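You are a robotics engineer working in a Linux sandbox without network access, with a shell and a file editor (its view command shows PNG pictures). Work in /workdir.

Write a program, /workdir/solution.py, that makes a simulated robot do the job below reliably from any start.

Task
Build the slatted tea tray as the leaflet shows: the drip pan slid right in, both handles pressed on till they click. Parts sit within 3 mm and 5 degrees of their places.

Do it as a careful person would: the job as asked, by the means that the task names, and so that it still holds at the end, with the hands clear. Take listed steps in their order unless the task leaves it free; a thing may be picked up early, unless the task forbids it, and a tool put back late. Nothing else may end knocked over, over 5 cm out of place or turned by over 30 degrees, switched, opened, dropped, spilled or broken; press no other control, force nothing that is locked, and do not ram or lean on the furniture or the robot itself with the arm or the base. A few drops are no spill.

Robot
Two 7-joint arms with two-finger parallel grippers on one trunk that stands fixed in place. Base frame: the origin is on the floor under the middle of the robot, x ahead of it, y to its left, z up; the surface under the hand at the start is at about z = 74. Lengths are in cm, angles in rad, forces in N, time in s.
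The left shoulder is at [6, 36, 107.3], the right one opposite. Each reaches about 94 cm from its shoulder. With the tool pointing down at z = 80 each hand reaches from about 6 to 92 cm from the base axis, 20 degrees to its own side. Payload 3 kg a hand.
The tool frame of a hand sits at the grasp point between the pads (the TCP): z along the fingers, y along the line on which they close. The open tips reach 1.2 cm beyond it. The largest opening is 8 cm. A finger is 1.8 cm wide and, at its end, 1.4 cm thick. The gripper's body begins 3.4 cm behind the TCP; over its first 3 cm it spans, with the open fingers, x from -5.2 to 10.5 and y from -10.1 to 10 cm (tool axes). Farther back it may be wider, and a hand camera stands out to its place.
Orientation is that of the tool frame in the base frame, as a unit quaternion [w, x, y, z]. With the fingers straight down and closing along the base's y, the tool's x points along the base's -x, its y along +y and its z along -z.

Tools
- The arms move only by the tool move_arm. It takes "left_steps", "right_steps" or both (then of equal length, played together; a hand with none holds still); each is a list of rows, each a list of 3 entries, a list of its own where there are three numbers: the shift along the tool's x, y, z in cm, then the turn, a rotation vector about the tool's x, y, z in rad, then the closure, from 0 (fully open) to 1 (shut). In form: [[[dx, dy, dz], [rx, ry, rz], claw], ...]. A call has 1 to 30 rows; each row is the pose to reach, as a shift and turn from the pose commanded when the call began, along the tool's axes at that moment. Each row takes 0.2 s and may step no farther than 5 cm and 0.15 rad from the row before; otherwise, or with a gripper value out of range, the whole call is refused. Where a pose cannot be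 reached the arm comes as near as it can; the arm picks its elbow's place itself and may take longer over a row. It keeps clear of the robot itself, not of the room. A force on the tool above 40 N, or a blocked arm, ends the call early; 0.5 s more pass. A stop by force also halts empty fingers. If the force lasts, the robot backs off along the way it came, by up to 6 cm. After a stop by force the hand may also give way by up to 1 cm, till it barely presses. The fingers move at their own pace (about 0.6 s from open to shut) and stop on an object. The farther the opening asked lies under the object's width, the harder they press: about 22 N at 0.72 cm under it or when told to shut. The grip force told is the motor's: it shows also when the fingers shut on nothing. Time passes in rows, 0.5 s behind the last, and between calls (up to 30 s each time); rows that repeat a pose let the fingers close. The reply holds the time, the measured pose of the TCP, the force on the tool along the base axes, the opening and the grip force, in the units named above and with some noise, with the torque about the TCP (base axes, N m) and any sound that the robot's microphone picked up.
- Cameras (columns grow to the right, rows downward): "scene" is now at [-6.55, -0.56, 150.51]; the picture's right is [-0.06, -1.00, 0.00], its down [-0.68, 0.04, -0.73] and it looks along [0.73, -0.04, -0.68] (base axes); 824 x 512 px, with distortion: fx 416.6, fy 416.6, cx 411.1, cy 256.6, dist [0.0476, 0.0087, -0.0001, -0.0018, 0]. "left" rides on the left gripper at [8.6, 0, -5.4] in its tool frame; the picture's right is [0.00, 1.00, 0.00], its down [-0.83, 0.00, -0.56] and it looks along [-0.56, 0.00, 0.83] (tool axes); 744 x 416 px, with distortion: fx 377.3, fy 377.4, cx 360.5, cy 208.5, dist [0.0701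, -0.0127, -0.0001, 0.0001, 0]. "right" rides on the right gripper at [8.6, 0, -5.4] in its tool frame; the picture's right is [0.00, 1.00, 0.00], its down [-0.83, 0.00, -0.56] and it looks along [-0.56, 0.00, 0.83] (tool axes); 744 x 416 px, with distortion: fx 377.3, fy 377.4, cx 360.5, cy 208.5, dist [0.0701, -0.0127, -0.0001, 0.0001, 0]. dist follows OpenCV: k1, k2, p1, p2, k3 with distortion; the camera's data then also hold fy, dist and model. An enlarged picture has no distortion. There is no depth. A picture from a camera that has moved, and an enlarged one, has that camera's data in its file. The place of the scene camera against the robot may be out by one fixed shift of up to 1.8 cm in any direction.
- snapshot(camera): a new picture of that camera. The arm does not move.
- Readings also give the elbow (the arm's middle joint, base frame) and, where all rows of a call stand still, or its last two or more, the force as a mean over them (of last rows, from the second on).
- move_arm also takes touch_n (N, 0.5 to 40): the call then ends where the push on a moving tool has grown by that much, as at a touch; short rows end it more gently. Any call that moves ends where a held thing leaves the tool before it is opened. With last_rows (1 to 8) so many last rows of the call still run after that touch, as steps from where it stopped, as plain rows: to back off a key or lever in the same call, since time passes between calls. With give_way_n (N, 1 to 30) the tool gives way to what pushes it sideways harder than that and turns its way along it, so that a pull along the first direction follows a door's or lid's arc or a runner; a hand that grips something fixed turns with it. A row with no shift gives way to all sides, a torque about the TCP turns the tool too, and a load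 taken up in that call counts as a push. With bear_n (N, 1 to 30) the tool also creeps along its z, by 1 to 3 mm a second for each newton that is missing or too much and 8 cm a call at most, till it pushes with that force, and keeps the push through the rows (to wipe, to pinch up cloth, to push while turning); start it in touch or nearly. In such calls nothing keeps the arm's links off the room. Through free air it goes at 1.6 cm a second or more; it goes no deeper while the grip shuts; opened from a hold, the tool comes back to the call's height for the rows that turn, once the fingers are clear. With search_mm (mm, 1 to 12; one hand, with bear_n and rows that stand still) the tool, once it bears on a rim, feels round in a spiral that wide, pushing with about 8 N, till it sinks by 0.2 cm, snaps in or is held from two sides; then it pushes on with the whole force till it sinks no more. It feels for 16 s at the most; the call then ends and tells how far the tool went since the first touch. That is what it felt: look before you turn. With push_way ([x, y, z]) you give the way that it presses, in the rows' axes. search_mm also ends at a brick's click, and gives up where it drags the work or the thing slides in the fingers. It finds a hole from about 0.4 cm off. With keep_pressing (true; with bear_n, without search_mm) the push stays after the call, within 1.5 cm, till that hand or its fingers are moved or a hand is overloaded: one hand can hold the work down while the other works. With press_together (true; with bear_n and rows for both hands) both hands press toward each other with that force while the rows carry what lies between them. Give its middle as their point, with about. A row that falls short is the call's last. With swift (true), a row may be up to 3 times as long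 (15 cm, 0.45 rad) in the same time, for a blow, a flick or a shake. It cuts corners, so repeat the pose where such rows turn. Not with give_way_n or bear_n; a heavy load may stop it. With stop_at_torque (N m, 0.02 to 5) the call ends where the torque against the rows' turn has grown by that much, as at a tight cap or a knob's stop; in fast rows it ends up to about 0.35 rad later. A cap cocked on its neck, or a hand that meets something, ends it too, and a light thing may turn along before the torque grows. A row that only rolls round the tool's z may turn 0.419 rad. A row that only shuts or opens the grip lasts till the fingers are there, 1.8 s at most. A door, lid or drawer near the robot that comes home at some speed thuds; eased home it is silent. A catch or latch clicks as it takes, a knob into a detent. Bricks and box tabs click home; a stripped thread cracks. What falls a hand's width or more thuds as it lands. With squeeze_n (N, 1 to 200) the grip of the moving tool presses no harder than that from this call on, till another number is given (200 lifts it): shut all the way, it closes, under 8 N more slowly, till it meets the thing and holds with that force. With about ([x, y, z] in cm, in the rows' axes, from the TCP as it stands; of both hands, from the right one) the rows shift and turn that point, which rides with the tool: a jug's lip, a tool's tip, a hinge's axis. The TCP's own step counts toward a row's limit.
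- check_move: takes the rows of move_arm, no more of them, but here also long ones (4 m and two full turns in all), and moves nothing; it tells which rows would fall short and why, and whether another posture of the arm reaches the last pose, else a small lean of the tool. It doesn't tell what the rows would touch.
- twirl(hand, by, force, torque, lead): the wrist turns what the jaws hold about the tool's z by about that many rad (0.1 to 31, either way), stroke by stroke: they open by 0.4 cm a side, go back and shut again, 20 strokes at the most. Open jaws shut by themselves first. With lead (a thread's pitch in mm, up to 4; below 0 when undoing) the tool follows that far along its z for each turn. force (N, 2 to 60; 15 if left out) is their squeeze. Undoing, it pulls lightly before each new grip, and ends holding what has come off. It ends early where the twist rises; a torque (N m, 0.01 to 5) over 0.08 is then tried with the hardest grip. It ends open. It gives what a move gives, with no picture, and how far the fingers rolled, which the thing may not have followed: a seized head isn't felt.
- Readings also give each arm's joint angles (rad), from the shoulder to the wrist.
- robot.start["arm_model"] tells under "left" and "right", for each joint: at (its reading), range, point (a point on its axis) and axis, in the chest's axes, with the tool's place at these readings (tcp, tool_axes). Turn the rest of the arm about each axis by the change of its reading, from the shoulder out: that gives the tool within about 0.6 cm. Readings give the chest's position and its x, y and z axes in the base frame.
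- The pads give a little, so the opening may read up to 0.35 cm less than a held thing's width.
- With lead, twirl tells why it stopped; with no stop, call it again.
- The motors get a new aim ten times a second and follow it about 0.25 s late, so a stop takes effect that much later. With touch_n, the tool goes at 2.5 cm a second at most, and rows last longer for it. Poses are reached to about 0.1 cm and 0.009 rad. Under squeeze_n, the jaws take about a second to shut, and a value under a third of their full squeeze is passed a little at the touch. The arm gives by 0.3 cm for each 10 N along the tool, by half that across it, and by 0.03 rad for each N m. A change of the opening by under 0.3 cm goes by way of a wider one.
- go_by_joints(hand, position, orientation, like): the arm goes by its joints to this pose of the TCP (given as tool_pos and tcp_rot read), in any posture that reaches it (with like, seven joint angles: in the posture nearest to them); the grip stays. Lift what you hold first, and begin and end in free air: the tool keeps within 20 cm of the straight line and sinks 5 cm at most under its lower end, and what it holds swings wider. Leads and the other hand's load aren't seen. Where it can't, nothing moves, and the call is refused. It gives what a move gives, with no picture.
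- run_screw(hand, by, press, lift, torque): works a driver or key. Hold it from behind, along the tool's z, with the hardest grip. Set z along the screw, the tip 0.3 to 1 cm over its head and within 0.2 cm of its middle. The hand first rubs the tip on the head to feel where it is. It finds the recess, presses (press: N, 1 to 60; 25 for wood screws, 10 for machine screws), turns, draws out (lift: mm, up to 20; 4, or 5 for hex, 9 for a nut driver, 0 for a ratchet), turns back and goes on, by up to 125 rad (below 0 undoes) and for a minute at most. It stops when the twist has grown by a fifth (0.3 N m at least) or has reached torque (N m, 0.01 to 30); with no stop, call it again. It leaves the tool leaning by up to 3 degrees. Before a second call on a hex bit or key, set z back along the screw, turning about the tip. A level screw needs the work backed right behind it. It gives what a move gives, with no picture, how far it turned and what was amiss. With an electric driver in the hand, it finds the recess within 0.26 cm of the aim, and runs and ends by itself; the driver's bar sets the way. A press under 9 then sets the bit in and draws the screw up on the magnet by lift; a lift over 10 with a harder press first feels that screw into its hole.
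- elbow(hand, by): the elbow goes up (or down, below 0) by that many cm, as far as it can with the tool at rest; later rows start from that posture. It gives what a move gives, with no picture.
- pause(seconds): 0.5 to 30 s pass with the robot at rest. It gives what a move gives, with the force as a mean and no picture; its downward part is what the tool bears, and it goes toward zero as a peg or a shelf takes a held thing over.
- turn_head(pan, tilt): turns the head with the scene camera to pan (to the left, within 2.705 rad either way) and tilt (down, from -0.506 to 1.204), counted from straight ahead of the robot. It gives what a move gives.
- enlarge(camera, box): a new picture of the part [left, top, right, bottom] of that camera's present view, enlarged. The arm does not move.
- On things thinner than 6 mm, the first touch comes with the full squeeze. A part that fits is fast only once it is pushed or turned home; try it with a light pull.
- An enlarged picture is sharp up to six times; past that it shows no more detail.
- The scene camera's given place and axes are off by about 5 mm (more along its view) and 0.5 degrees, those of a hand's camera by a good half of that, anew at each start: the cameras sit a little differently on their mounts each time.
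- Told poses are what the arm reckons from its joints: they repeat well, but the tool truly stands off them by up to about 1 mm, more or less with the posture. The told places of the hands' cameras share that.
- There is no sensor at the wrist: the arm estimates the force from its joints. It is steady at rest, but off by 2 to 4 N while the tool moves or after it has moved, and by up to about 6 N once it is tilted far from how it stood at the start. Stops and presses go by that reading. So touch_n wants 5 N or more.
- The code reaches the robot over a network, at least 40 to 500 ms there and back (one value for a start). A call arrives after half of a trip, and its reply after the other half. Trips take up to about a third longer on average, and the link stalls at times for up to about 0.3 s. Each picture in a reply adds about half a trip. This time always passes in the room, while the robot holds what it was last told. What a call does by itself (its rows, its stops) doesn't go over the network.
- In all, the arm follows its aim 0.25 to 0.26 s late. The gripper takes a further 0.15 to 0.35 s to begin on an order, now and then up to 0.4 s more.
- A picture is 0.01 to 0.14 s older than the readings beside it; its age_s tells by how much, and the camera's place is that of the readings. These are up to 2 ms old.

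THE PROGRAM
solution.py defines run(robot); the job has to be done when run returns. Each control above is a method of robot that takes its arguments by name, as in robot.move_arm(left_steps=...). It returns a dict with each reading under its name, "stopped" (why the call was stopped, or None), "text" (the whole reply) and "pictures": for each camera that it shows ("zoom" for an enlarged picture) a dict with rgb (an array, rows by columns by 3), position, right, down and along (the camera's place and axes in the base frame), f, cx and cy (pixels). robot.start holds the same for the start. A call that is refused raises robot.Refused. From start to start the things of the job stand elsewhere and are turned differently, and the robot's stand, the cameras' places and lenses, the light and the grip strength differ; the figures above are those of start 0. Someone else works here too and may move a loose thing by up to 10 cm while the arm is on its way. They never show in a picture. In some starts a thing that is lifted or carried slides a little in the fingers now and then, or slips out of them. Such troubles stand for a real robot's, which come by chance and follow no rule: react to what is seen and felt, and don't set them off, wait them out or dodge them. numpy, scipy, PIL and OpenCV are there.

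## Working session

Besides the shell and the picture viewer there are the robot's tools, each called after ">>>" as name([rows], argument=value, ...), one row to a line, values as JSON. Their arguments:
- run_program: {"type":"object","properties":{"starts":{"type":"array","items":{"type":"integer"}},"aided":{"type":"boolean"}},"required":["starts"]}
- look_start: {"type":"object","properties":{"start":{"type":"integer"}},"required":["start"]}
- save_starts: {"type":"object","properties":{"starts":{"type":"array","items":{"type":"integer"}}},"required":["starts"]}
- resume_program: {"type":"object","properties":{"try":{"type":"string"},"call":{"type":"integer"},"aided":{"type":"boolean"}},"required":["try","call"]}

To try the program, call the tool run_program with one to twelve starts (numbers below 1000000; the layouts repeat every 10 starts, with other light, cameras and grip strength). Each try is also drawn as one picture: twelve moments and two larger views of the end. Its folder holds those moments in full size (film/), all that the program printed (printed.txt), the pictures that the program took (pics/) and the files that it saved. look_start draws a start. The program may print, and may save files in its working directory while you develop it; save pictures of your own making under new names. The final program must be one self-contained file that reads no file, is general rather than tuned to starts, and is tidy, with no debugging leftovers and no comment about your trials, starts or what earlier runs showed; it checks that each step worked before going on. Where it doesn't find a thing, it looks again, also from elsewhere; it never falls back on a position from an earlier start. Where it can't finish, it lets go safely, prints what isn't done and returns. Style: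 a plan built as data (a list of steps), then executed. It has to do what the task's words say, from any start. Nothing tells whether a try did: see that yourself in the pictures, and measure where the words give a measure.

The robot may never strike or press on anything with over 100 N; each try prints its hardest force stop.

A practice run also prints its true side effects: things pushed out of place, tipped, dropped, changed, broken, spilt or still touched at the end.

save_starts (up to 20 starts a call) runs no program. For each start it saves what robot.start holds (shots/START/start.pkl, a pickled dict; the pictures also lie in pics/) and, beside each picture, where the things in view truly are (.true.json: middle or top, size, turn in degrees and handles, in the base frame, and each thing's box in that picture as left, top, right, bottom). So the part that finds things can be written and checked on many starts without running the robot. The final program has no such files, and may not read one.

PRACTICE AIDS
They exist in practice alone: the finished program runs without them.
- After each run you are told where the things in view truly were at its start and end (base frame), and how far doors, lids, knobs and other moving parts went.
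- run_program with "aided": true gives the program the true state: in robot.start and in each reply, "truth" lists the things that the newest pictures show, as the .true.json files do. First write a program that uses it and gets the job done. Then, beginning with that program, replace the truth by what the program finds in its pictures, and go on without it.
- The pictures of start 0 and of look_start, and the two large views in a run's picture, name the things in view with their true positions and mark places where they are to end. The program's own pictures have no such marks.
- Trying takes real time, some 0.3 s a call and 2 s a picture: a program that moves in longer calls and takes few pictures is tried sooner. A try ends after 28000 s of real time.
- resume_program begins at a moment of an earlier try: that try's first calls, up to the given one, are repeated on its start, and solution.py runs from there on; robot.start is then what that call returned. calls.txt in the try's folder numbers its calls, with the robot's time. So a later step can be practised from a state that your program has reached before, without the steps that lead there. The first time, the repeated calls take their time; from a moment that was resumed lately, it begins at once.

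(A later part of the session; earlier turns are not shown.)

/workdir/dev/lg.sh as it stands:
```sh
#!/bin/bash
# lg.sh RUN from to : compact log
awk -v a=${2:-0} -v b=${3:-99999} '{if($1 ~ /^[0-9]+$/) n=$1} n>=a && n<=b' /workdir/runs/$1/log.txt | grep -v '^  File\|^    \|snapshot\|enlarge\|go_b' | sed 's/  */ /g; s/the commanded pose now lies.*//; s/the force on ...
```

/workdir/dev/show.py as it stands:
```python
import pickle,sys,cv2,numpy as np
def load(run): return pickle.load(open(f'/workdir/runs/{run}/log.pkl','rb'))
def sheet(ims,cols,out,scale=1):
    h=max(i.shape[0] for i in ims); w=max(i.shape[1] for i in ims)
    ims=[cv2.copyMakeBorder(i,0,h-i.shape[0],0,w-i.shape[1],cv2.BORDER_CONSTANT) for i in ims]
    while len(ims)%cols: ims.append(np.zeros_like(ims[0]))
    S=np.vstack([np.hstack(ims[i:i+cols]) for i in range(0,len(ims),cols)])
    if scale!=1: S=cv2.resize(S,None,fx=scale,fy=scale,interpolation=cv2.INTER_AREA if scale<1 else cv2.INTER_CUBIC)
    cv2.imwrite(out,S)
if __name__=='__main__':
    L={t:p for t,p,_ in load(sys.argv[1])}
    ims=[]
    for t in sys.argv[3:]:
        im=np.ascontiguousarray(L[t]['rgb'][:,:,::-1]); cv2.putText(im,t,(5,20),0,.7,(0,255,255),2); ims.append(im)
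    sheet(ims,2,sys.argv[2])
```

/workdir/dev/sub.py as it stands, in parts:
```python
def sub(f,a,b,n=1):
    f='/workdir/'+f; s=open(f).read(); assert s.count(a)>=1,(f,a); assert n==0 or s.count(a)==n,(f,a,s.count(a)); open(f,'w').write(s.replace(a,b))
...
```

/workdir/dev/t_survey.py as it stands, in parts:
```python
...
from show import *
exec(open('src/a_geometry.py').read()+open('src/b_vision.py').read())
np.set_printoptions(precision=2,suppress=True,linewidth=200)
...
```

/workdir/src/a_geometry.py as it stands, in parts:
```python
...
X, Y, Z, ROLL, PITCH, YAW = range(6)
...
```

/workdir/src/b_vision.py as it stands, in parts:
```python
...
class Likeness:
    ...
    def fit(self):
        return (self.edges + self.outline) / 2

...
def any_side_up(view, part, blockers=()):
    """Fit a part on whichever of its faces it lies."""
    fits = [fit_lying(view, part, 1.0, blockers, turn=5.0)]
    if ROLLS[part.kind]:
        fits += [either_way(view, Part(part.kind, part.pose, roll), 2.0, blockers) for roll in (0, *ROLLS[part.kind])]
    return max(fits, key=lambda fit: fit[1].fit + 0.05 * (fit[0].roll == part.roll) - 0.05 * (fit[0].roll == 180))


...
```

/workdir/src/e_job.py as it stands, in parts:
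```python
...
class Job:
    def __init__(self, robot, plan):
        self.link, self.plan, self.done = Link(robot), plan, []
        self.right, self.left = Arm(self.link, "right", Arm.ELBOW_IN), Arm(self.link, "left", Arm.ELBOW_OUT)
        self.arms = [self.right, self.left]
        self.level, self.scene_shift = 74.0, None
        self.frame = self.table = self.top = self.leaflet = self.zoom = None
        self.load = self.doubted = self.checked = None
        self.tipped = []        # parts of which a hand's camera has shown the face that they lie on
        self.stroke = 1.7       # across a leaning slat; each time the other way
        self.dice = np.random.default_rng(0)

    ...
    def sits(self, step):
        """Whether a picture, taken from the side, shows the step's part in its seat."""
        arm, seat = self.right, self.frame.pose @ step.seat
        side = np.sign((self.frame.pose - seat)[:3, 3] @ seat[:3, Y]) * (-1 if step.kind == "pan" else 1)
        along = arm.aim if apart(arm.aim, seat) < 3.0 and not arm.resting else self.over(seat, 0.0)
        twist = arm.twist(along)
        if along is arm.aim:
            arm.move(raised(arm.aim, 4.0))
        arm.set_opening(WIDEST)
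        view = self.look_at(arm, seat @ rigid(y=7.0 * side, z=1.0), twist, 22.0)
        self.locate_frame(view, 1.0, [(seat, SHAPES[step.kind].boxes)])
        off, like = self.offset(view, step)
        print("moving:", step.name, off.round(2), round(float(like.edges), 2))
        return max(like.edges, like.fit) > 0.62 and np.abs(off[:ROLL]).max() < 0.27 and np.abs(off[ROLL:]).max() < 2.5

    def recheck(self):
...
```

```bash
cd /workdir && cat dev/sub.py dev/mkdrop.sh dev/build.sh; ls dev; cat dev/mkjob.py; cat dev/job3.py | head -30; cat dev/t_side.py
```

```text
def sub(f,a,b,n=1):
    f='/workdir/'+f; s=open(f).read(); assert s.count(a)>=1,(f,a); assert n==0 or s.count(a)==n,(f,a,s.count(a)); open(f,'w').write(s.replace(a,b))
def between(f,a,b,new):
    f='/workdir/'+f; s=open(f).read(); i=s.index(a); j=s.index(b,i+1); open(f,'w').write(s[:i]+new+s[j:])
#!/bin/bash
# usage: mkdrop.sh jobfile done seed times near
cd /workdir; (cat $1; echo "_DONE,_SEED,_TIMES,_NEAR=$2,$3,$4,$5"; cat dev/x_drop2.py) > dev/x_tmp.py; dev/build.sh dev/x_tmp.py
#!/bin/bash
cd /workdir; cat src/*.py > solution.py; [ "$1" = final ] || cat dev/tail.py $1 >> solution.py; python3 -m py_compile solution.py && wc -l solution.py
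base0.py
build.sh
col.py
crop.py
fit0.py
job3.py
kin.py
lay.py
lay2.py
lg.sh
m1.py
m2.py
m3.py
mkdrop.sh
mkjob.py
ov.py
raw.py
res.py
show.py
sub.py
t2.py
t_72.py
t_bar.py
t_cal.py
t_edge.py
t_h90.py
t_held.py
t_held2.py
t_hook.py
t_plan.py
t_roll.py
t_side.py
t_survey.py
t_turn.py
t_turn2.py
t_unknown.py
tail.py
x.pkl
x_comb.py
x_drop.py
x_drop2.py
x_exp.py
x_go.py
x_handles.py
x_inspect.py
x_slat.py
x_sweep.py
x_tmp.py
x_wedge.py
# usage: mkjob.py RUN call -> prints a _job(robot) that restores the recorded state
import sys,pickle,re,numpy as np
run,n=sys.argv[1],int(sys.argv[2])
R=pickle.load(open(f'/workdir/runs/{run}/rec.pkl','rb')); s=[r for r in R if r[0]=='state' and r[1]<=n][-1][2]
b=[l for l in open(f'/workdir/runs/{run}/log.txt') if 'bearings' in l]
lm=[float(x) for x in re.findall(r'\[([^\]]*)\]',b[-1])[1].split()] if b else [0]*6
print(f'''
def _job(robot,done={s['done']}):
    job=Job(robot,PLAN); job.level={float(s['level'])}; job.scene_shift={tuple(map(float,s['shift']))}
    job.right.mount=np.array({s['mount'].tolist()}); job.left.mount=rigid(*{lm})
    job.frame=Part('frame',np.array({s['frame'].tolist()})); job.done=PLAN[:done]; job.checked=job.frame.pose
    job.right.white,job.left.white=[np.array(w,np.float32) for w in {[w.tolist() for w in s['whites']]}]
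    return job
''')

def _job(robot,done=8):
    job=Job(robot,PLAN); job.level=74.14; job.scene_shift=(-0.6642958338604688, -0.680525088877505, -1.3973507652734443)
    job.right.mount=np.array([[0.9999998165200333, -0.00025109610181745044, -0.0005512809145867846, 0.07292079144352569], [0.00025374514251644005, 0.99998839754051, 0.00481044673236415, -0.08227791625218167], [0.0005500666339498084, -0.004810585734597783, 0.9999882777770887, -0.6973323926225057], [0.0, 0.0, 0.0, 1.0]]); job.left.mount=rigid(*[0.37, 0.22, -0.48, 0.02, -0.16, 0.25])
    job.frame=Part('frame',np.array([[-0.33766997987633496, -0.9412645667878486, 0.0, 75.80855872519182], [0.9412645667878491, -0.3376699798763347, 0.0, -25.243771827945334], [0.0, 0.0, 0.9999999999999989, 74.14], [0.0, 0.0, 0.0, 1.0]])); job.done=PLAN[:done]; job.checked=job.frame.pose
    job.right.white,job.left.white=[np.array(w,np.float32) for w in [[0.10340714454650879, 0.12424707412719727], [0.04639434814453125, 0.06729578971862793]]]
    return job
import sys,time,re; sys.path.insert(0,'dev')
from ov import *
for run in sys.argv[1:]:
    R=rec(run); L=open(f'/workdir/runs/{run}/log.txt').read().split('\n')
    for i,l in enumerate(L):
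        if 'sides' in l and 'bearer' in l:
            n=int(L[i-1].split()[1]); v,p,fits=view(run,R,n); f=fits[-1]
            out=[]
            for roll in (0,90,180):
                part,like=either_way(v,Part('bearer',f[3],roll),2.0,f[5]); out.append(f'{roll}: e{like.edges:.2f} o{like.outline:.2f} c{like.crosswise:.2f} n{like.count}')
            print(run,n,f[2],' | '.join(out))
```

```bash
cd /workdir && cat > /tmp/e1.py <<'EOF'
import sys; sys.path.insert(0,'/workdir/dev')
from sub import *
sub('src/e_job.py','self.stroke = 1.7 ','self.stroke = 2.3 ')
sub('src/e_job.py','''        return max(like.edges, like.fit) > 0.62 and np.abs(off[:ROLL]).max() < 0.27 and np.abs(off[ROLL:]).max() < 2.5
''','''        shown = max(like.edges, like.fit) > 0.62 and like.outline > -0.3
        return shown and np.abs(off[:ROLL]).max() < 0.27 and np.abs(off[ROLL:]).max() < 2.5
''')
sub('src/b_vision.py','''    return max(fits, key=lambda fit: fit[1].fit + 0.05 * (fit[0].roll == part.roll) - 0.05 * (fit[0].roll == 180))
''','''    if part.kind == "bearer" and any(like.crosswise > 0.8 for seen, like in fits if not seen.roll):
        fits = [(seen, like) for seen, like in fits if seen.roll != 180]        # its notches show on top
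    return max(fits, key=lambda fit: fit[1].fit + 0.05 * (fit[0].roll == part.roll) - 0.05 * (fit[0].roll == 180))
''')
EOF
python3 /tmp/e1.py; cat dev/x_drop2.py; cat dev/tail.py; grep -n "" runs/041_start77/log.txt | sed -n 1,400p | grep -n -i -E "skim|settle|sits|stray|Trouble|does not|slip" | head -40
```

```text
import random as _rd, sys
_cv=Job.convey; _dropped=collections.Counter(); _rng=_rd.Random(_SEED)
def _cv2(s,arm,part,grip,goal):
    step=s.pending[0]
    if sys._getframe(1).f_code.co_name=='bring' and _dropped[step.name]<_TIMES:
        _dropped[step.name]+=1; play=arm.play
        def cut(poses,**o):
            del arm.play; rng=_rng
            near=[k for k,p in enumerate(poses) if apart(p,s.frame.pose)<rng.choice([9,12,16,16])] or [len(poses)//2]
            k=rng.choice(near if rng.random()<_NEAR and part.kind!='pan' else range(3,len(poses))); arm.play(poses[:k+1]); print('DROP',part.kind,numbers(inv(s.frame.pose)@arm.pose)[[0,1,2,5]].round(0)); arm.open(4.0)
            raise Trouble('the part slipped out of the fingers')
        arm.play=cut
    return _cv(s,arm,part,grip,goal)
Job.convey=_cv2
def _run(robot):
    job=_job(robot,_DONE); job.link.snaps=max(0,_DONE-9)
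    try: job.execute()
    finally: job.finish()


# ======== dev recorder (not part of the final program)
import pickle as _pk, time as _tm, traceback as _tb
_LOG=open('log.txt','w'); _REC=[]; _N=[0]
np.set_printoptions(precision=2,suppress=True,linewidth=250)
_print=print
_T0=_tm.time()
def _say(*a): _LOG.write(' '.join(str(b) for b in a)+'\n'); _LOG.flush()
def print(*a): _say('##',_N[0],*a); _REC.append(('print',_N[0],[str(b) for b in a]))
class _Rob:
    def __init__(s,r): s.r=r; s.start=r.start; s.Refused=r.Refused
    def __getattr__(s,name):
        def f(**k):
            _N[0]+=1
            try: rep=getattr(s.r,name)(**k)
            except s.Refused as e: _say(_N[0],name,'REFUSED',e); raise
            _REC.append(('call',_N[0],name,k,{a:({c:{x:y for x,y in p.items() if x!='rgb'} for c,p in b.items()} if a=='pictures' else b) for a,b in rep.items()}))
            h='left' if 'left_steps' in k or k.get('hand')=='left' else 'right'
            if name in('snapshot','enlarge'): _say(_N[0],name,k['camera'])
            else:
                T=rigid(*rep[h+'_tool_pos']);T[:3,:3]=Rotation.from_quat(np.roll(rep[h+'_tcp_rot'],-1)).as_matrix()
                extra=[l for l in rep['text'].split('\n') if l and not l.startswith(('left_','right_','time_s','chest','head','truth','right joints allow','left joints allow'))]
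                _say(_N[0],h[0],name[:4],len(k.get(h+'_steps',[])),{a:b for a,b in k.items() if not a.endswith('steps') and a not in('hand','position','orientation','like')} or '',numbers(T@TOOL),'w',rep[h+'_gripper_width'],'F',rep[h+'_force'],'t',rep['time_s'],rep['stopped'] or '',*[e[:200] for e in extra if e!=rep['stopped']])
            return rep
        return f
_View=View.__init__
def _vi(s,*a,**k): _View(s,*a,**k); s.n=_N[0]
View.__init__=_vi
_lk=likeness
def likeness(view,shape,pose,blockers=()):
    r=_lk(view,shape,pose,blockers); kind=[k if not r else (k,r) for k,v in SHAPES.items() for r in (0,*ROLLS[k]) if Part(k,None,r).shape is shape][0]
    _REC.append(('fit',view.n,kind,pose.copy(),view.pose.copy(),list(blockers),list(view.fingers),view.white,(r.edges,r.outline,r.ends,r.count)))
    if view.fingers and not _Q[0]: _say('   fit',view.n,kind,numbers(pose),np.array([r.edges,r.outline,r.ends]),r.count)
    return r
_Q=[0]; _fh=fit_held
def fit_held(v,sh,p,d):
    _Q[0]=1; n=len(_REC); r=_fh(v,sh,p,d); del _REC[n:]; _REC.append(('held',_N[0],[w.n for w in v],[k for k in SHAPES if SHAPES[k] is sh][0],p,d))
    for w in v: likeness(w,sh,w.pose@inv(v[-1].pose)@p@tilted((0,0,1.4),pitch=r[0][4])@rigid(*r[0][:4],0,r[0][5]))
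    _Q[0]=0; return r
_gb=Job.get_bearings
def _gb2(s): _gb(s); _say('   bearings level %.2f'%s.level,'mount',numbers(s.right.mount),numbers(s.left.mount),'shift',np.array(s.scene_shift),'frame',numbers(s.frame.pose))
Job.get_bearings=_gb2
_sv=Job.survey
def _sv2(s):
    _sv(s); _say('   survey real %d cpu %d frame'%(_tm.time()-_T0,_tm.process_time()),numbers(s.frame.pose)[[0,1,5]],*[p.kind[:6]+(str(p.roll) if p.roll else '')+str(numbers(p.pose)[[0,1,5]].round().astype(int).tolist()).replace(' ','') for p in s.table.loose])
    _REC.append(('state',_N[0],dict(level=s.level,shift=s.scene_shift,mount=s.right.mount,frame=s.frame.pose,done=len(s.done),whites=[a.white for a in s.arms])))
Job.survey=_sv2
_run=run
def run(robot):
    try: _run(_Rob(robot))
    except BaseException as e:
        _say(_tb.format_exc()); _print('EXC',repr(e)[:300],'at call',_N[0])
    finally:
        _pk.dump(_REC,open('rec.pkl','wb'))
        for r in _REC:
            if r[0]=='print' and not str(r[2][0]).startswith('moving'): _print(r[1],*r[2])
_as=any_side_up
def any_side_up(v,part,b=()):
    _Q[0]=1; n=len(_REC); r=_as(v,part,b); _Q[0]=0
    sc={}
    for f in _REC[n:]: sc[f[2]]=max(sc.get(f[2],0),float(f[8][0]+f[8][1]))
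    likeness(v,r[0].shape,r[0].pose,b); _say('   sides',{k if isinstance(k,str) else k[1]:round(x,2) for k,x in sc.items()}); return r
144:144:## 99 back bearer: the part slipped out of the fingers
161:161:## 111 back bearer: the part slipped out of the fingers
320:320:## 224 dark slat in notch 3: the part slipped out of the fingers
392:392:## 276 dark slat in notch 5: the part slipped out of the fingers
```

```bash
cd /workdir && grep "^##" runs/041_start77/log.txt | cut -c1-220 | sed -n 1,120p
```

```text
## 36 moving the bearer with the right hand
## 39 drip pan: the bearer lies on another face than it seemed to
## 44 moving the handle with the right hand
## 56 moving the frame with the right hand
## 81 moving: held [-0.   -0.05 -0.09  0.02 -0.43 -0.08] 1.0 -2.6645352591003757e-15
## 93 moving: drip pan [ 0.03 -0.07  0.    0.   -0.04 -0.09] 0.93
## 93 moving the frame with the right hand
## 99 back bearer: the part slipped out of the fingers
## 104 moving the frame with the right hand
## 111 back bearer: the part slipped out of the fingers
## 116 moving the frame with the right hand
## 131 moving: drip pan [-0.04 -0.04  0.03  0.   -0.05 -0.35] 0.72
## 140 moving: held [-0.08 -0.   -0.17  0.09  0.09  0.13] 0.8440368262592008 -0.0721004708572206
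## 140 moving: now [ 0.14 -0.    1.78  0.    0.   -0.15]
## 147 moving: back bearer [-0.   -0.03 -0.05  0.   -0.28 -0.1 ] 0.88
## 147 pushing the bearer with the right hand
## 164 moving: held [-0.08 -0.01 -0.03 -0.24 -0.59 -0.03] 0.8316456578993899 -0.09204924182554142
## 164 moving: now [0.1  0.   1.76 0.   0.   0.04]
## 171 moving: front bearer [ 0.02  0.03 -0.07  0.   -0.33  0.09] 0.92
## 171 moving the dark slat with the left hand
## 195 moving: held [-0.27 -0.07  0.03  0.14 -0.47 -0.13] 0.9133934211935555 0.028878892622911323
## 195 moving: now [0.27 0.07 2.38 0.   0.   0.12]
## 199 moving: peck 0.0 [-0.11  0.01  0.27 -0.02  0.23 -0.08] 0.5011211073770783
## 204 moving: dark slat in notch 1 [0.08 0.   0.01 0.   0.41 0.09] 0.96
## 204 moving the dark slat with the right hand
## 224 dark slat in notch 3: the part slipped out of the fingers
## 239 moving: held [-0.   -0.05 -0.12  0.1  -0.9  -0.09] 0.9789564163952449 -0.060003899960993756
## 239 moving: now [-0.01  0.05  2.29  0.    0.    0.08]
## 243 moving: peck 0.0 [-0.02 -0.01  0.24 -0.09 -0.24 -0.07] 0.5900038999609665
## 248 moving: dark slat in notch 3 [-0.04  0.02 -0.11 -0.    0.15 -0.26] 0.97
## 248 moving the dark slat with the left hand
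## 274 moving: held [-0.1  -0.09 -0.26  0.04 -1.07  0.07] 0.9914419066873184 -0.01129997790037196
## 274 moving: now [ 0.08  0.07  2.34  0.    0.   -0.2 ]
## 276 dark slat in notch 5: the part slipped out of the fingers
## 284 moving: dark slat in notch 5 [ 0.01 -0.07  0.1   0.    0.43 -0.35] 0.39
## 292 moving: stray [ 77.8  -30.6   78.14] (0, array([ 79.26, -30.43,  77.72,   0.  ,   0.64, 168.76])) 0.6784254973307499
## 299 moving: dark slat in notch 5 [ 0.16  0.02  0.23  0.    0.53 -0.3 ] 0.42
## 299 dark slat in notch 5: the dark slat in notch 5 does not settle
## 307 moving: dark slat in notch 5 [ 0.15 -0.01  0.2   0.    0.56 -0.3 ] 0.41
## 315 moving: stray [ 77.8  -31.2   78.14] (0, array([ 79.27, -30.84,  77.8 ,  -0.  ,   0.38, -10.64])) 0.7045103195969392
## 322 moving: dark slat in notch 5 [ 0.1  -0.03  0.12 -0.    0.95  0.05] 0.4
## 322 dark slat in notch 5: the dark slat in notch 5 does not settle
## 330 moving: dark slat in notch 5 [ 0.02 -0.06  0.12  0.    0.49  0.13] 0.38
## 338 moving: stray [ 77.8  -31.2   78.14] (0, array([ 79.32, -30.64,  77.73,   0.  ,   0.  , 168.65])) 0.672290559809629
## 345 moving: dark slat in notch 5 [ 0.2   0.03  0.3   0.    0.18 -0.89] 0.43
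## 345 dark slat in notch 5: the dark slat in notch 5 does not settle
## 353 moving: dark slat in notch 5 [ 0.2   0.04  0.3   0.    0.08 -1.05] 0.41
## 361 moving: stray [ 78.4  -31.8   78.14] (0, array([ 79.33, -31.08,  77.81,   0.  ,   1.71, -11.07])) 0.6544896483915962
## 368 moving: dark slat in notch 5 [ 0.11 -0.02  0.13 -0.    0.91 -0.01] 0.38
## 368 dark slat in notch 5: the dark slat in notch 5 does not settle
## 376 moving: dark slat in notch 5 [ 0.09 -0.03  0.11 -0.    1.02 -0.02] 0.39
## 384 moving: stray [ 77.8  -31.2   78.14] (0, array([ 79.25, -31.04,  77.69,   0.  ,   0.31, 168.45])) 0.6801964627130478
## 391 moving: dark slat in notch 5 [ 0.1   0.06  0.12  0.    0.92 -0.13] 0.38
## 391 dark slat in notch 5: the dark slat in notch 5 does not settle
## 399 moving: dark slat in notch 5 [ 0.06  0.06  0.06 -0.    1.13 -0.41] 0.44
## 407 moving: stray [ 78.4  -31.8   78.14] (0, array([ 79.11, -31.28,  77.86,   0.  ,  -1.05, 168.79])) 0.6830480911020292
## 414 moving: dark slat in notch 5 [ 0.09 -0.    0.11  0.    0.91 -0.35] 0.47
## 414 dark slat in notch 5: the dark slat in notch 5 does not settle
## 422 moving: dark slat in notch 5 [-0.04 -0.03  0.07 -0.    0.46 -0.08] 0.44
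## 430 moving: stray [ 78.4  -31.8   78.14] (0, array([ 79.32, -31.37,  77.83,   0.  ,   1.29, -11.06])) 0.6705749592150452
## 437 moving: dark slat in notch 5 [ 0.17  0.02  0.26  0.    0.36 -0.55] 0.42
## 437 dark slat in notch 5: the dark slat in notch 5 does not settle
## 445 moving: dark slat in notch 5 [ 0.15 -0.04  0.22 -0.    0.49 -0.12] 0.42
## 453 moving: stray [ 78.4  -32.4   78.14] (0, array([ 79.15, -31.57,  77.78,   0.  ,  -1.03, 170.13])) 0.6549012128112889
## 460 moving: dark slat in notch 5 [-0.03 -0.06  0.07 -0.    0.38 -0.21] 0.4
## 460 dark slat in notch 5: the dark slat in notch 5 does not settle
## 464 Not done: dark slat in notch 5, pale slat in notch 2, pale slat in notch 4, pale slat in notch 6, left handle, right handle
```

```bash
cd /workdir && python3 dev/mkjob.py 041_start77 280 > dev/job77.py && cat dev/job77.py | cut -c1-200 && dev/lg.sh 041_start77 272 300 200 && dev/mkdrop.sh dev/job77.py 5 0 0 0
```

```text
def _job(robot,done=5):
    job=Job(robot,PLAN); job.level=74.14; job.scene_shift=(0.9564004328686363, 0.14139139709646664, -0.5366693308153591)
    job.right.mount=np.array([[0.9999895185012095, -0.0011682474744738776, 0.004426972504797068, 0.0764233404557136], [0.0011439752997897084, 0.9999843228583007, 0.005481364623882043, 0.05556504515190
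    job.frame=Part('frame',np.array([[0.1874007046223267, -0.9822835516830437, 0.0, 78.56606528050807], [0.9822835516830437, 0.18740070462232686, 0.0, -34.83180350834633], [0.0, 0.0, 0.999999999999998
    job.right.white,job.left.white=[np.array(w,np.float32) for w in [[0.07983207702636719, 0.0798182487487793], [0.19630002975463867, 0.15293002128601074]]]
    return job

273 r move 1 [ 78.4 -30.43 85.68 -0.1 -0.12 -10.78] w 1.2 F [0.6, 0.3, -0.2] t 662.2 
## 274 moving: held [-0.1 -0.09 -0.26 0.04 -1.07 0.07] 0.9914419066873184 -0.01129997790037196
 fit 274 frame [ 78.68 -34.81 74.14 0. 0. 79.7 ] [0.95 0.95 0.93] 384
## 274 moving: now [ 0.08 0.07 2.34 0. 0. -0.2 ]
275 r move 4 [ 79.64 -30.68 82.65 0.09 -3.45 -10.45] w 1.2 F [0.4, -0.3, 0.1] t 664.9 
276 r move 14 [ 79.3 -30.59 81.04 -0.1 -0.12 -10.55] w 0.0 F [0.7, -0.3, 0.2] t 669.1 stopped in row 14 (right hand): the held thing left the tool; the commanded pose is now the measured one
## 276 dark slat in notch 5: the part slipped out of the fingers
277 r move 1 [ 79.31 -30.59 81.05 -0.1 -0.12 -10.55] w 0.79 F [0.6, 0.1, 0.1] t 670.7 
278 r move 5 [ 79.28 -30.58 84.99 -0.11 -0.01 -10.55] w 0.79 F [0.0, -0.8, 0.2] t 672.7 
279 r move 6 [ 64.98 -24.95 96.04 0.23 0.12 -0.34] w 0.79 F [1.5, 1.1, 1.1] t 674.9 
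 survey real 1038 cpu 89 frame [ 78.56 -34.83 79.16] pale s[69,6,0] pale s[71,15,66] pale s[63,0,168] handle[61,-11,174] handle[61,-20,74]
283 r move 4 [ 74.49 -36.52 91.62 0.02 -0.11 -16.21] w 8.0 F [0.8, -1.0, 0.3] t 684.9 
 fit 284 frame [ 78.66 -34.82 74.14 0. 0. 79.66] [0.9 0.86 0.85] 708
 fit 284 dark slat [ 79.41 -30.62 77.84 0. 0.43 169.3 ] [0.39 0.44 0.56] 268
## 284 moving: dark slat in notch 5 [ 0.01 -0.07 0.1 0. 0.43 -0.35] 0.39
285 r move 8 [ 75.78 -24.99 94.3 -0.05 -0.32 -70.78] w 8.0 F [0.1, 0.3, 1.6] t 689.1 
287 r move 11 [ 71.85 -30.97 94.35 0.11 -0.12 4.36] w 8.0 F [0.2, -0.1, 0.7] t 694.0 
289 r move 11 [ 76.74 -36.5 94.3 0.01 -0.16 79.61] w 8.0 F [1.1, 0.6, 1.1] t 697.9 
291 r move 10 [ 83.22 -33.19 94.4 0.08 -0.34 154.23] w 8.0 F [1.1, 0.9, 0.6] t 701.8 
## 292 moving: stray [ 77.8 -30.6 78.14] (0, array([ 79.26, -30.43, 77.72, 0. , 0.64, 168.76])) 0.6784254973307499
 fit 286 dark slat [ 79.26 -30.43 77.72 0. 0.64 168.76] [0.22 0.45 0.3 ] 322
 fit 288 dark slat [ 79.26 -30.43 77.72 0. 0.64 168.76] [0.05 0.33 0.06] 324
 fit 290 dark slat [ 79.26 -30.43 77.72 0. 0.64 168.76] [0.37 0.41 0.1 ] 308
 fit 292 dark slat [ 79.26 -30.43 77.72 0. 0.64 168.76] [0.12 0.37 0.23] 324
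293 r move 24 [ 79.4 -30.65 83.11 0.11 0.01 -10.33] w 3.85 F [0.2, -0.9, 1.0] t 710.2 
294 r move 9 {'touch_n': 8.0} [ 79.46 -30.71 80.52 0.11 0.01 -10.33] w 3.85 F [0.1, -0.9, 0.5] t 713.1 
295 r move 1 [ 79.49 -30.68 80.78 0.12 -0.1 -10.33] w 0.0 F [1.6, -0.3, 4.3] t 714.7 
296 r move 12 {'touch_n': 20.0} [ 79.19 -32.16 81.21 0.36 -0.2 -10.21] w 0.0 F [-0.3, 1.6, 13.1] t 718.1 
297 r move 2 [ 79.1 -32.33 84.54 0.11 0.01 -10.33] w 0.0 F [0.3, -1.3, -0.7] t 719.5 
298 r move 3 [ 74.51 -36.61 91.45 -0.36 0.07 -14.48] w 8.0 F [0.6, 0.3, 1.2] t 721.3 
 fit 299 frame [ 78.66 -34.97 74.14 0. 0. 79.74] [0.91 0.86 0.85] 705
 fit 299 dark slat [ 79.25 -30.83 77.97 0. 0.53 169.44] [0.42 0.57 0.51] 269
## 299 moving: dark slat in notch 5 [ 0.16 0.02 0.23 0. 0.53 -0.3 ] 0.42
## 299 dark slat in notch 5: the dark slat in notch 5 does not settle
300 r move 1 [ 74.53 -36.61 91.42 -0.23 -0.03 -14.48] w 8.0 F [0.8, -0.2, -0.1] t 723.6 
1974 solution.py
```

>>> resume_program(try="041_start77", call=279)

```text
start 77: the program ran to its end; ended at 1105 s after 209 calls; force stops 0; side effects: none; picture: runs/042_start77/film.png
truly, at the start (base frame, cm): tea tray frame middle [81.7, -19.0, 77.1], turned -93.0 degrees; drip pan middle [82.8, -45.5, 75.3], turned -97.0 degrees; notched bearer middle [60.0, -40.2, 74.9], turned 108.0 degrees; notched bearer middle [66.9, -28.7, 74.9], turned -97.0 degrees; dark slat middle [85.5, -3.4, 74.8], turned -96.0 degrees; pale slat middle [63.0, -0.3, 74.8], turned -102.0 degrees; dark slat middle [85.8, 2.8, 74.8], turned -98.0 degrees; pale slat middle [68.6, 5.6, 74.8], turned -89.0 degrees; dark slat middle [80.3, 13.0, 74.8], turned -20.0 degrees; pale slat middle [70.9, 14.8, 74.8], turned 157.0 degrees; tray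 handle middle [61.2, -11.6, 75.5], turned -95.0 degrees; tray handle middle [68.7, -8.1, 75.5], turned -21.0 degrees; needle case middle [58.0, 35.5, 72.9], turned -85.0 degrees; wax tin middle [66.0, 36.5, 73.0], turned -90.0 degrees
truly, at the end (base frame, cm): tea tray frame middle [78.5, -34.9, 77.1], turned 80.0 degrees; drip pan middle [82.3, -35.5, 75.8], turned 80.0 degrees; notched bearer middle [74.4, -34.1, 77.5], turned 80.0 degrees; notched bearer middle [82.6, -35.6, 77.5], turned -100.0 degrees; dark slat middle [78.2, -36.3, 78.5], turned -100.0 degrees; pale slat middle [77.7, -39.0, 78.5], turned -100.0 degrees; dark slat middle [79.2, -30.8, 78.5], turned -100.0 degrees; pale slat middle [78.7, -33.5, 78.5], turned -100.0 degrees; dark slat middle [77.3, -41.8, 78.5], turned -100.0 degrees; pale slat middle [79.8, -28.0, 78.5], turned 79.0 degrees; tray handle middle [80.2, -25.2, 80.8], turned -100.0 degrees; tray handle middle [76.7, -44.6, 80.8], turned -100.0 degrees
truly, parts that move: kit box inner wall turns from 90 (shut) to 0 (open) degrees: -0 at the start, -0 to -0 on the way, -0 at the end
27 dark slat in notch 5: the dark slat in notch 5 does not settle
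43 taking up the stray dark slat
70 dark slat in notch 5: the part slipped out of the fingers
209 The tray is built.
```

```bash
cd /workdir && grep -E "^##|fit .* pan" runs/042_start77/log.txt | cut -c1-200 | sed -n 1,60p; dev/lg.sh 042_start77 10 28 200
```

```text
## 12 moving: dark slat in notch 5 [ 0.02 -0.07  0.1  -0.    0.44 -0.36] 0.38
## 20 moving: stray [ 78.4  -30.    78.14] (0, array([ 79.28, -30.39,  77.76,   0.  ,   1.64, 167.94])) 0.6976678356467229
## 27 moving: dark slat in notch 5 [ 0.14 -0.14  0.18  0.    0.42 -0.13] 0.44
## 27 dark slat in notch 5: the dark slat in notch 5 does not settle
## 35 moving: dark slat in notch 5 [ 0.14 -0.14  0.19  0.    0.49 -0.12] 0.43
## 43 moving: stray [ 77.8  -32.4   78.14] (0, array([ 79.11, -31.99,  78.52,   0.  ,   0.35, -10.17])) 0.5936630942026255
## 43 taking up the stray dark slat
   fit 56 pan [ 87.13 -36.48  74.62   0.    -0.09  79.61] [ 0.67 -0.22 -0.  ] 138
## 56 moving: drip pan [ 0.05 -0.03 -0.02  0.   -0.09 -0.05] 0.67
## 58 moving: back bearer [-0.03 -0.02 -0.06 -0.   -0.28 -0.12] 0.87
## 60 moving: front bearer [-0.04  0.   -0.08 -0.   -0.2  -0.01] 0.9
## 62 moving: dark slat in notch 1 [ 0.09  0.06  0.02 -0.    0.36  0.03] 0.95
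## 64 moving: dark slat in notch 3 [-0.01  0.1  -0.07  0.   -0.14  0.12] 0.96
## 70 dark slat in notch 5: the part slipped out of the fingers
## 75 moving the dark slat with the right hand
## 97 moving: held [-0.19 -0.08 -0.17  0.13  0.65  0.02] 0.9833790409159707 0.018710724018086378
## 97 moving: now [ 0.2   0.06  2.37  0.    0.   -0.14]
## 101 moving: peck 0.0 [-0.04  0.    0.3  -0.24  0.09  0.01] 0.5112892759819134
## 106 moving: dark slat in notch 5 [-0.07  0.02 -0.02  0.    0.57 -0.39] 0.91
## 115 moving: held [ 0.02 -0.05 -0.06 -0.08 -0.78  0.01] 0.9856271825074652 -0.011292679148736884
## 115 moving: now [-0.04  0.05  2.34 -0.    0.   -0.07]
## 119 moving: peck 0.0 [-0.05 -0.04  0.29 -0.13  0.22  0.04] 0.5412926791487296
## 124 moving: pale slat in notch 2 [ 0.01  0.03 -0.03  0.    0.01 -0.2 ] 0.99
## 124 moving the pale slat with the left hand
## 148 moving: held [ 0.04 -0.08 -0.06  0.06 -1.14 -0.02] 0.9358177647357739 -0.07129989340873921
## 148 moving: now [-0.07  0.08  2.28 -0.    0.   -0.01]
## 152 moving: peck 0.0 [-0.07 -0.02  0.33 -0.11 -0.01  0.11] 0.6012998934087408
## 157 moving: pale slat in notch 4 [-0.02 -0.02 -0.05 -0.    0.02 -0.01] 0.93
## 166 moving: held [ 0.09 -0.04 -0.12 -0.06 -0.9  -0.03] 0.980546602826708 0.018411096242660907
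## 166 moving: now [-0.11  0.04  2.37  0.    0.   -0.05]
## 170 moving: peck 0.0 [-0.07  0.02  0.42 -0.01  0.11  0.06] 0.5115889037573327
## 175 moving: pale slat in notch 6 [-0.06  0.02 -0.04  0.   -0.12 -0.57] 0.97
## 184 moving: held [ 0.1  -0.03  0.02 -0.01  1.8   0.  ] 0.832286756473479 0.029479256240318552
## 184 moving: now [-0.12  0.03  2.93  0.    0.   -0.09]
## 190 moving: left handle [-0.1   0.04 -0.1  -0.   -0.58 -0.39] 0.76
## 199 moving: held [-0.05 -0.04  0.12  0.08  1.02  0.25] 0.8616496240523634 -0.0014615590763402686
## 199 moving: now [-0.04  0.04  2.9   0.    0.   -0.43]
## 205 moving: right handle [ 0.01 -0.   -0.03 -0.    0.05 -0.3 ] 0.84
## 209 The tray is built.
11 r move 4 [ 74.49 -36.5 91.63 0.32 0.16 -16.1 ] w 8.0 F [0.4, 1.4, 0.3] t 695.7 
 fit 12 frame [ 78.69 -34.81 74.14 0. 0. 79.65] [0.92 0.86 0.85] 715
 fit 12 dark slat [ 79.44 -30.6 77.84 0. 0.44 169.29] [0.38 0.46 0.54] 268
## 12 moving: dark slat in notch 5 [ 0.02 -0.07 0.1 -0. 0.44 -0.36] 0.38
13 r move 8 [ 76.38 -24.36 94.26 -0.19 -0.13 -70.3 ] w 8.0 F [1.9, -0.4, 1.0] t 699.9 
15 r move 11 [ 72.45 -30.55 94.32 0.1 -0.35 5.04] w 8.0 F [0.8, 0.7, 0.4] t 703.8 
17 r move 11 [ 77.27 -35.86 94.31 0.34 -0.13 79.7 ] w 8.0 F [0.7, -0.1, 0.6] t 707.6 
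19 r move 11 [ 83.66 -32.59 94.27 0.22 0.05 154.46] w 8.0 F [0.1, 0.3, -0.5] t 711.5 
## 20 moving: stray [ 78.4 -30. 78.14] (0, array([ 79.28, -30.39, 77.76, 0. , 1.64, 167.94])) 0.6976678356467229
 fit 14 dark slat [ 79.28 -30.39 77.76 0. 1.64 167.94] [0.2 0.46 0.33] 322
 fit 16 dark slat [ 79.28 -30.39 77.76 0. 1.64 167.94] [0.16 0.39 0.05] 324
 fit 18 dark slat [ 79.28 -30.39 77.76 0. 1.64 167.94] [0.46 0.67 0.24] 307
 fit 20 dark slat [ 79.28 -30.39 77.76 0. 1.64 167.94] [0.18 0.29 0.28] 324
21 r move 25 [ 79.45 -30.71 83.16 -0.09 -0.24 -10.55] w 3.78 F [0.2, -0.3, -0.5] t 719.6 
22 r move 9 {'touch_n': 8.0} [ 79.51 -30.75 80.61 -0.1 -0.12 -10.44] w 3.78 F [0.8, 1.0, 0.7] t 722.5 
23 r move 1 [ 79.54 -30.7 80.76 -0.09 -0.24 -10.44] w 0.0 F [0.2, 0.6, 2.7] t 724.2 
24 r move 16 {'touch_n': 20.0} [ 79.2 -32.72 81.23 0.35 -0.08 -10.33] w 0.0 F [1.1, 2.7, 10.0] t 728.4 
25 r move 2 [ 78.98 -32.95 84.54 0.09 0.24 -10.55] w 0.0 F [1.2, 0.5, 0.1] t 729.7 
26 r move 3 [ 74.56 -36.75 91.49 -0.23 -0.03 -13.89] w 7.98 F [0.5, 0.0, 0.5] t 731.4 
 fit 27 frame [ 78.66 -34.96 74.14 0. 0. 79.71] [0.88 0.85 0.85] 712
 fit 27 dark slat [ 79.3 -30.66 77.92 0. 0.42 169.57] [ 0.44 -0.02 -0.08] 273
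## 27 moving: dark slat in notch 5 [ 0.14 -0.14 0.18 0. 0.42 -0.13] 0.44
## 27 dark slat in notch 5: the dark slat in notch 5 does not settle
28 r move 1 [ 74.57 -36.71 91.47 -0.24 0.09 -13.78] w 7.98 F [0.8, 1.2, 0.7] t 733.9 
```

```bash
cd /workdir && cat dev/ov.py | head -60; python3 dev/ov.py 042_start77 56 1.6 1
```

```text
# usage: ov.py RUN n[,n..] [scale] [cols] : pictures of calls n with the fits drawn (n+ 'r' raw, 'c' colour maps)
import sys,glob,json,pickle; sys.path.insert(0,'dev')
from show import sheet
for f in sorted(glob.glob('/workdir/src/*.py')): exec(open(f).read())
np.set_printoptions(precision=2,suppress=True,linewidth=200)
def rec(run): return pickle.load(open(f'/workdir/runs/{run}/rec.pkl','rb'))
def picture(run,R,n):
    c=[r for r in R if r[0]=='call' and r[1]==n][0]; (cam,p),=c[4]['pictures'].items()
    calls=[r[1] for r in R if r[0]=='call' and r[4].get('pictures')]; fs=[f for f in sorted(glob.glob(f'/workdir/runs/{run}/pics/*.png'),key=lambda f:int(f.split('/')[-1].split('_')[0])) if '/000_' not in f]
    f=fs[len(fs)-len(calls)+calls.index(n)]
    return dict(p,rgb=cv2.imread(f)[:,:,::-1].copy())
def view(run,R,n):
    fits=[r for r in R if r[0]=='fit' and r[1]==n]; p=picture(run,R,n)
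    v=View(p,white=fits[0][7] if fits else None,fingers=fits[0][6] if fits else ())
    if fits: v.pose=fits[-1][4]
    return v,p,fits
if __name__=='__main__':
    run=sys.argv[1];R=rec(run);ims=[]
    for t in sys.argv[2].split(','):
        v,p,fits=view(run,R,int(t.rstrip('rc')));im=p['rgb'][:,:,::-1].copy()
        if t[-1]=='c': im=(np.dstack([v.wood[k] for k in('dark','frame','pale')])*255).astype(np.uint8)
        im=cv2.resize(im,None,fx=2,fy=2,interpolation=cv2.INTER_CUBIC)
        last={}
        for f in fits: last[f[2] if v.fingers else len(last)]=f
        for f in (last.values() if t[-1]!='r' else ()):
            if not v.fingers and sum(f[8][:3])<2.1: continue
            for u,w in Edges(v,SHAPES[f[2]] if isinstance(f[2],str) else SHAPES[f[2][0]].rolled(f[2][1]),inv(v.pose)@f[3],f[5]).pixels: cv2.circle(im,(int(2*u+1),int(2*w+1)),1,(255,255,0) if f[2]=='frame' else (0,255,0),-1)
        cv2.putText(im,t,(5,40),0,1.4,(0,255,255),3);ims.append(im)
    sheet(ims,int(sys.argv[4]) if len(sys.argv)>4 else 2,'/workdir/pics/a.png',float(sys.argv[3]) if len(sys.argv)>3 else .5)
```

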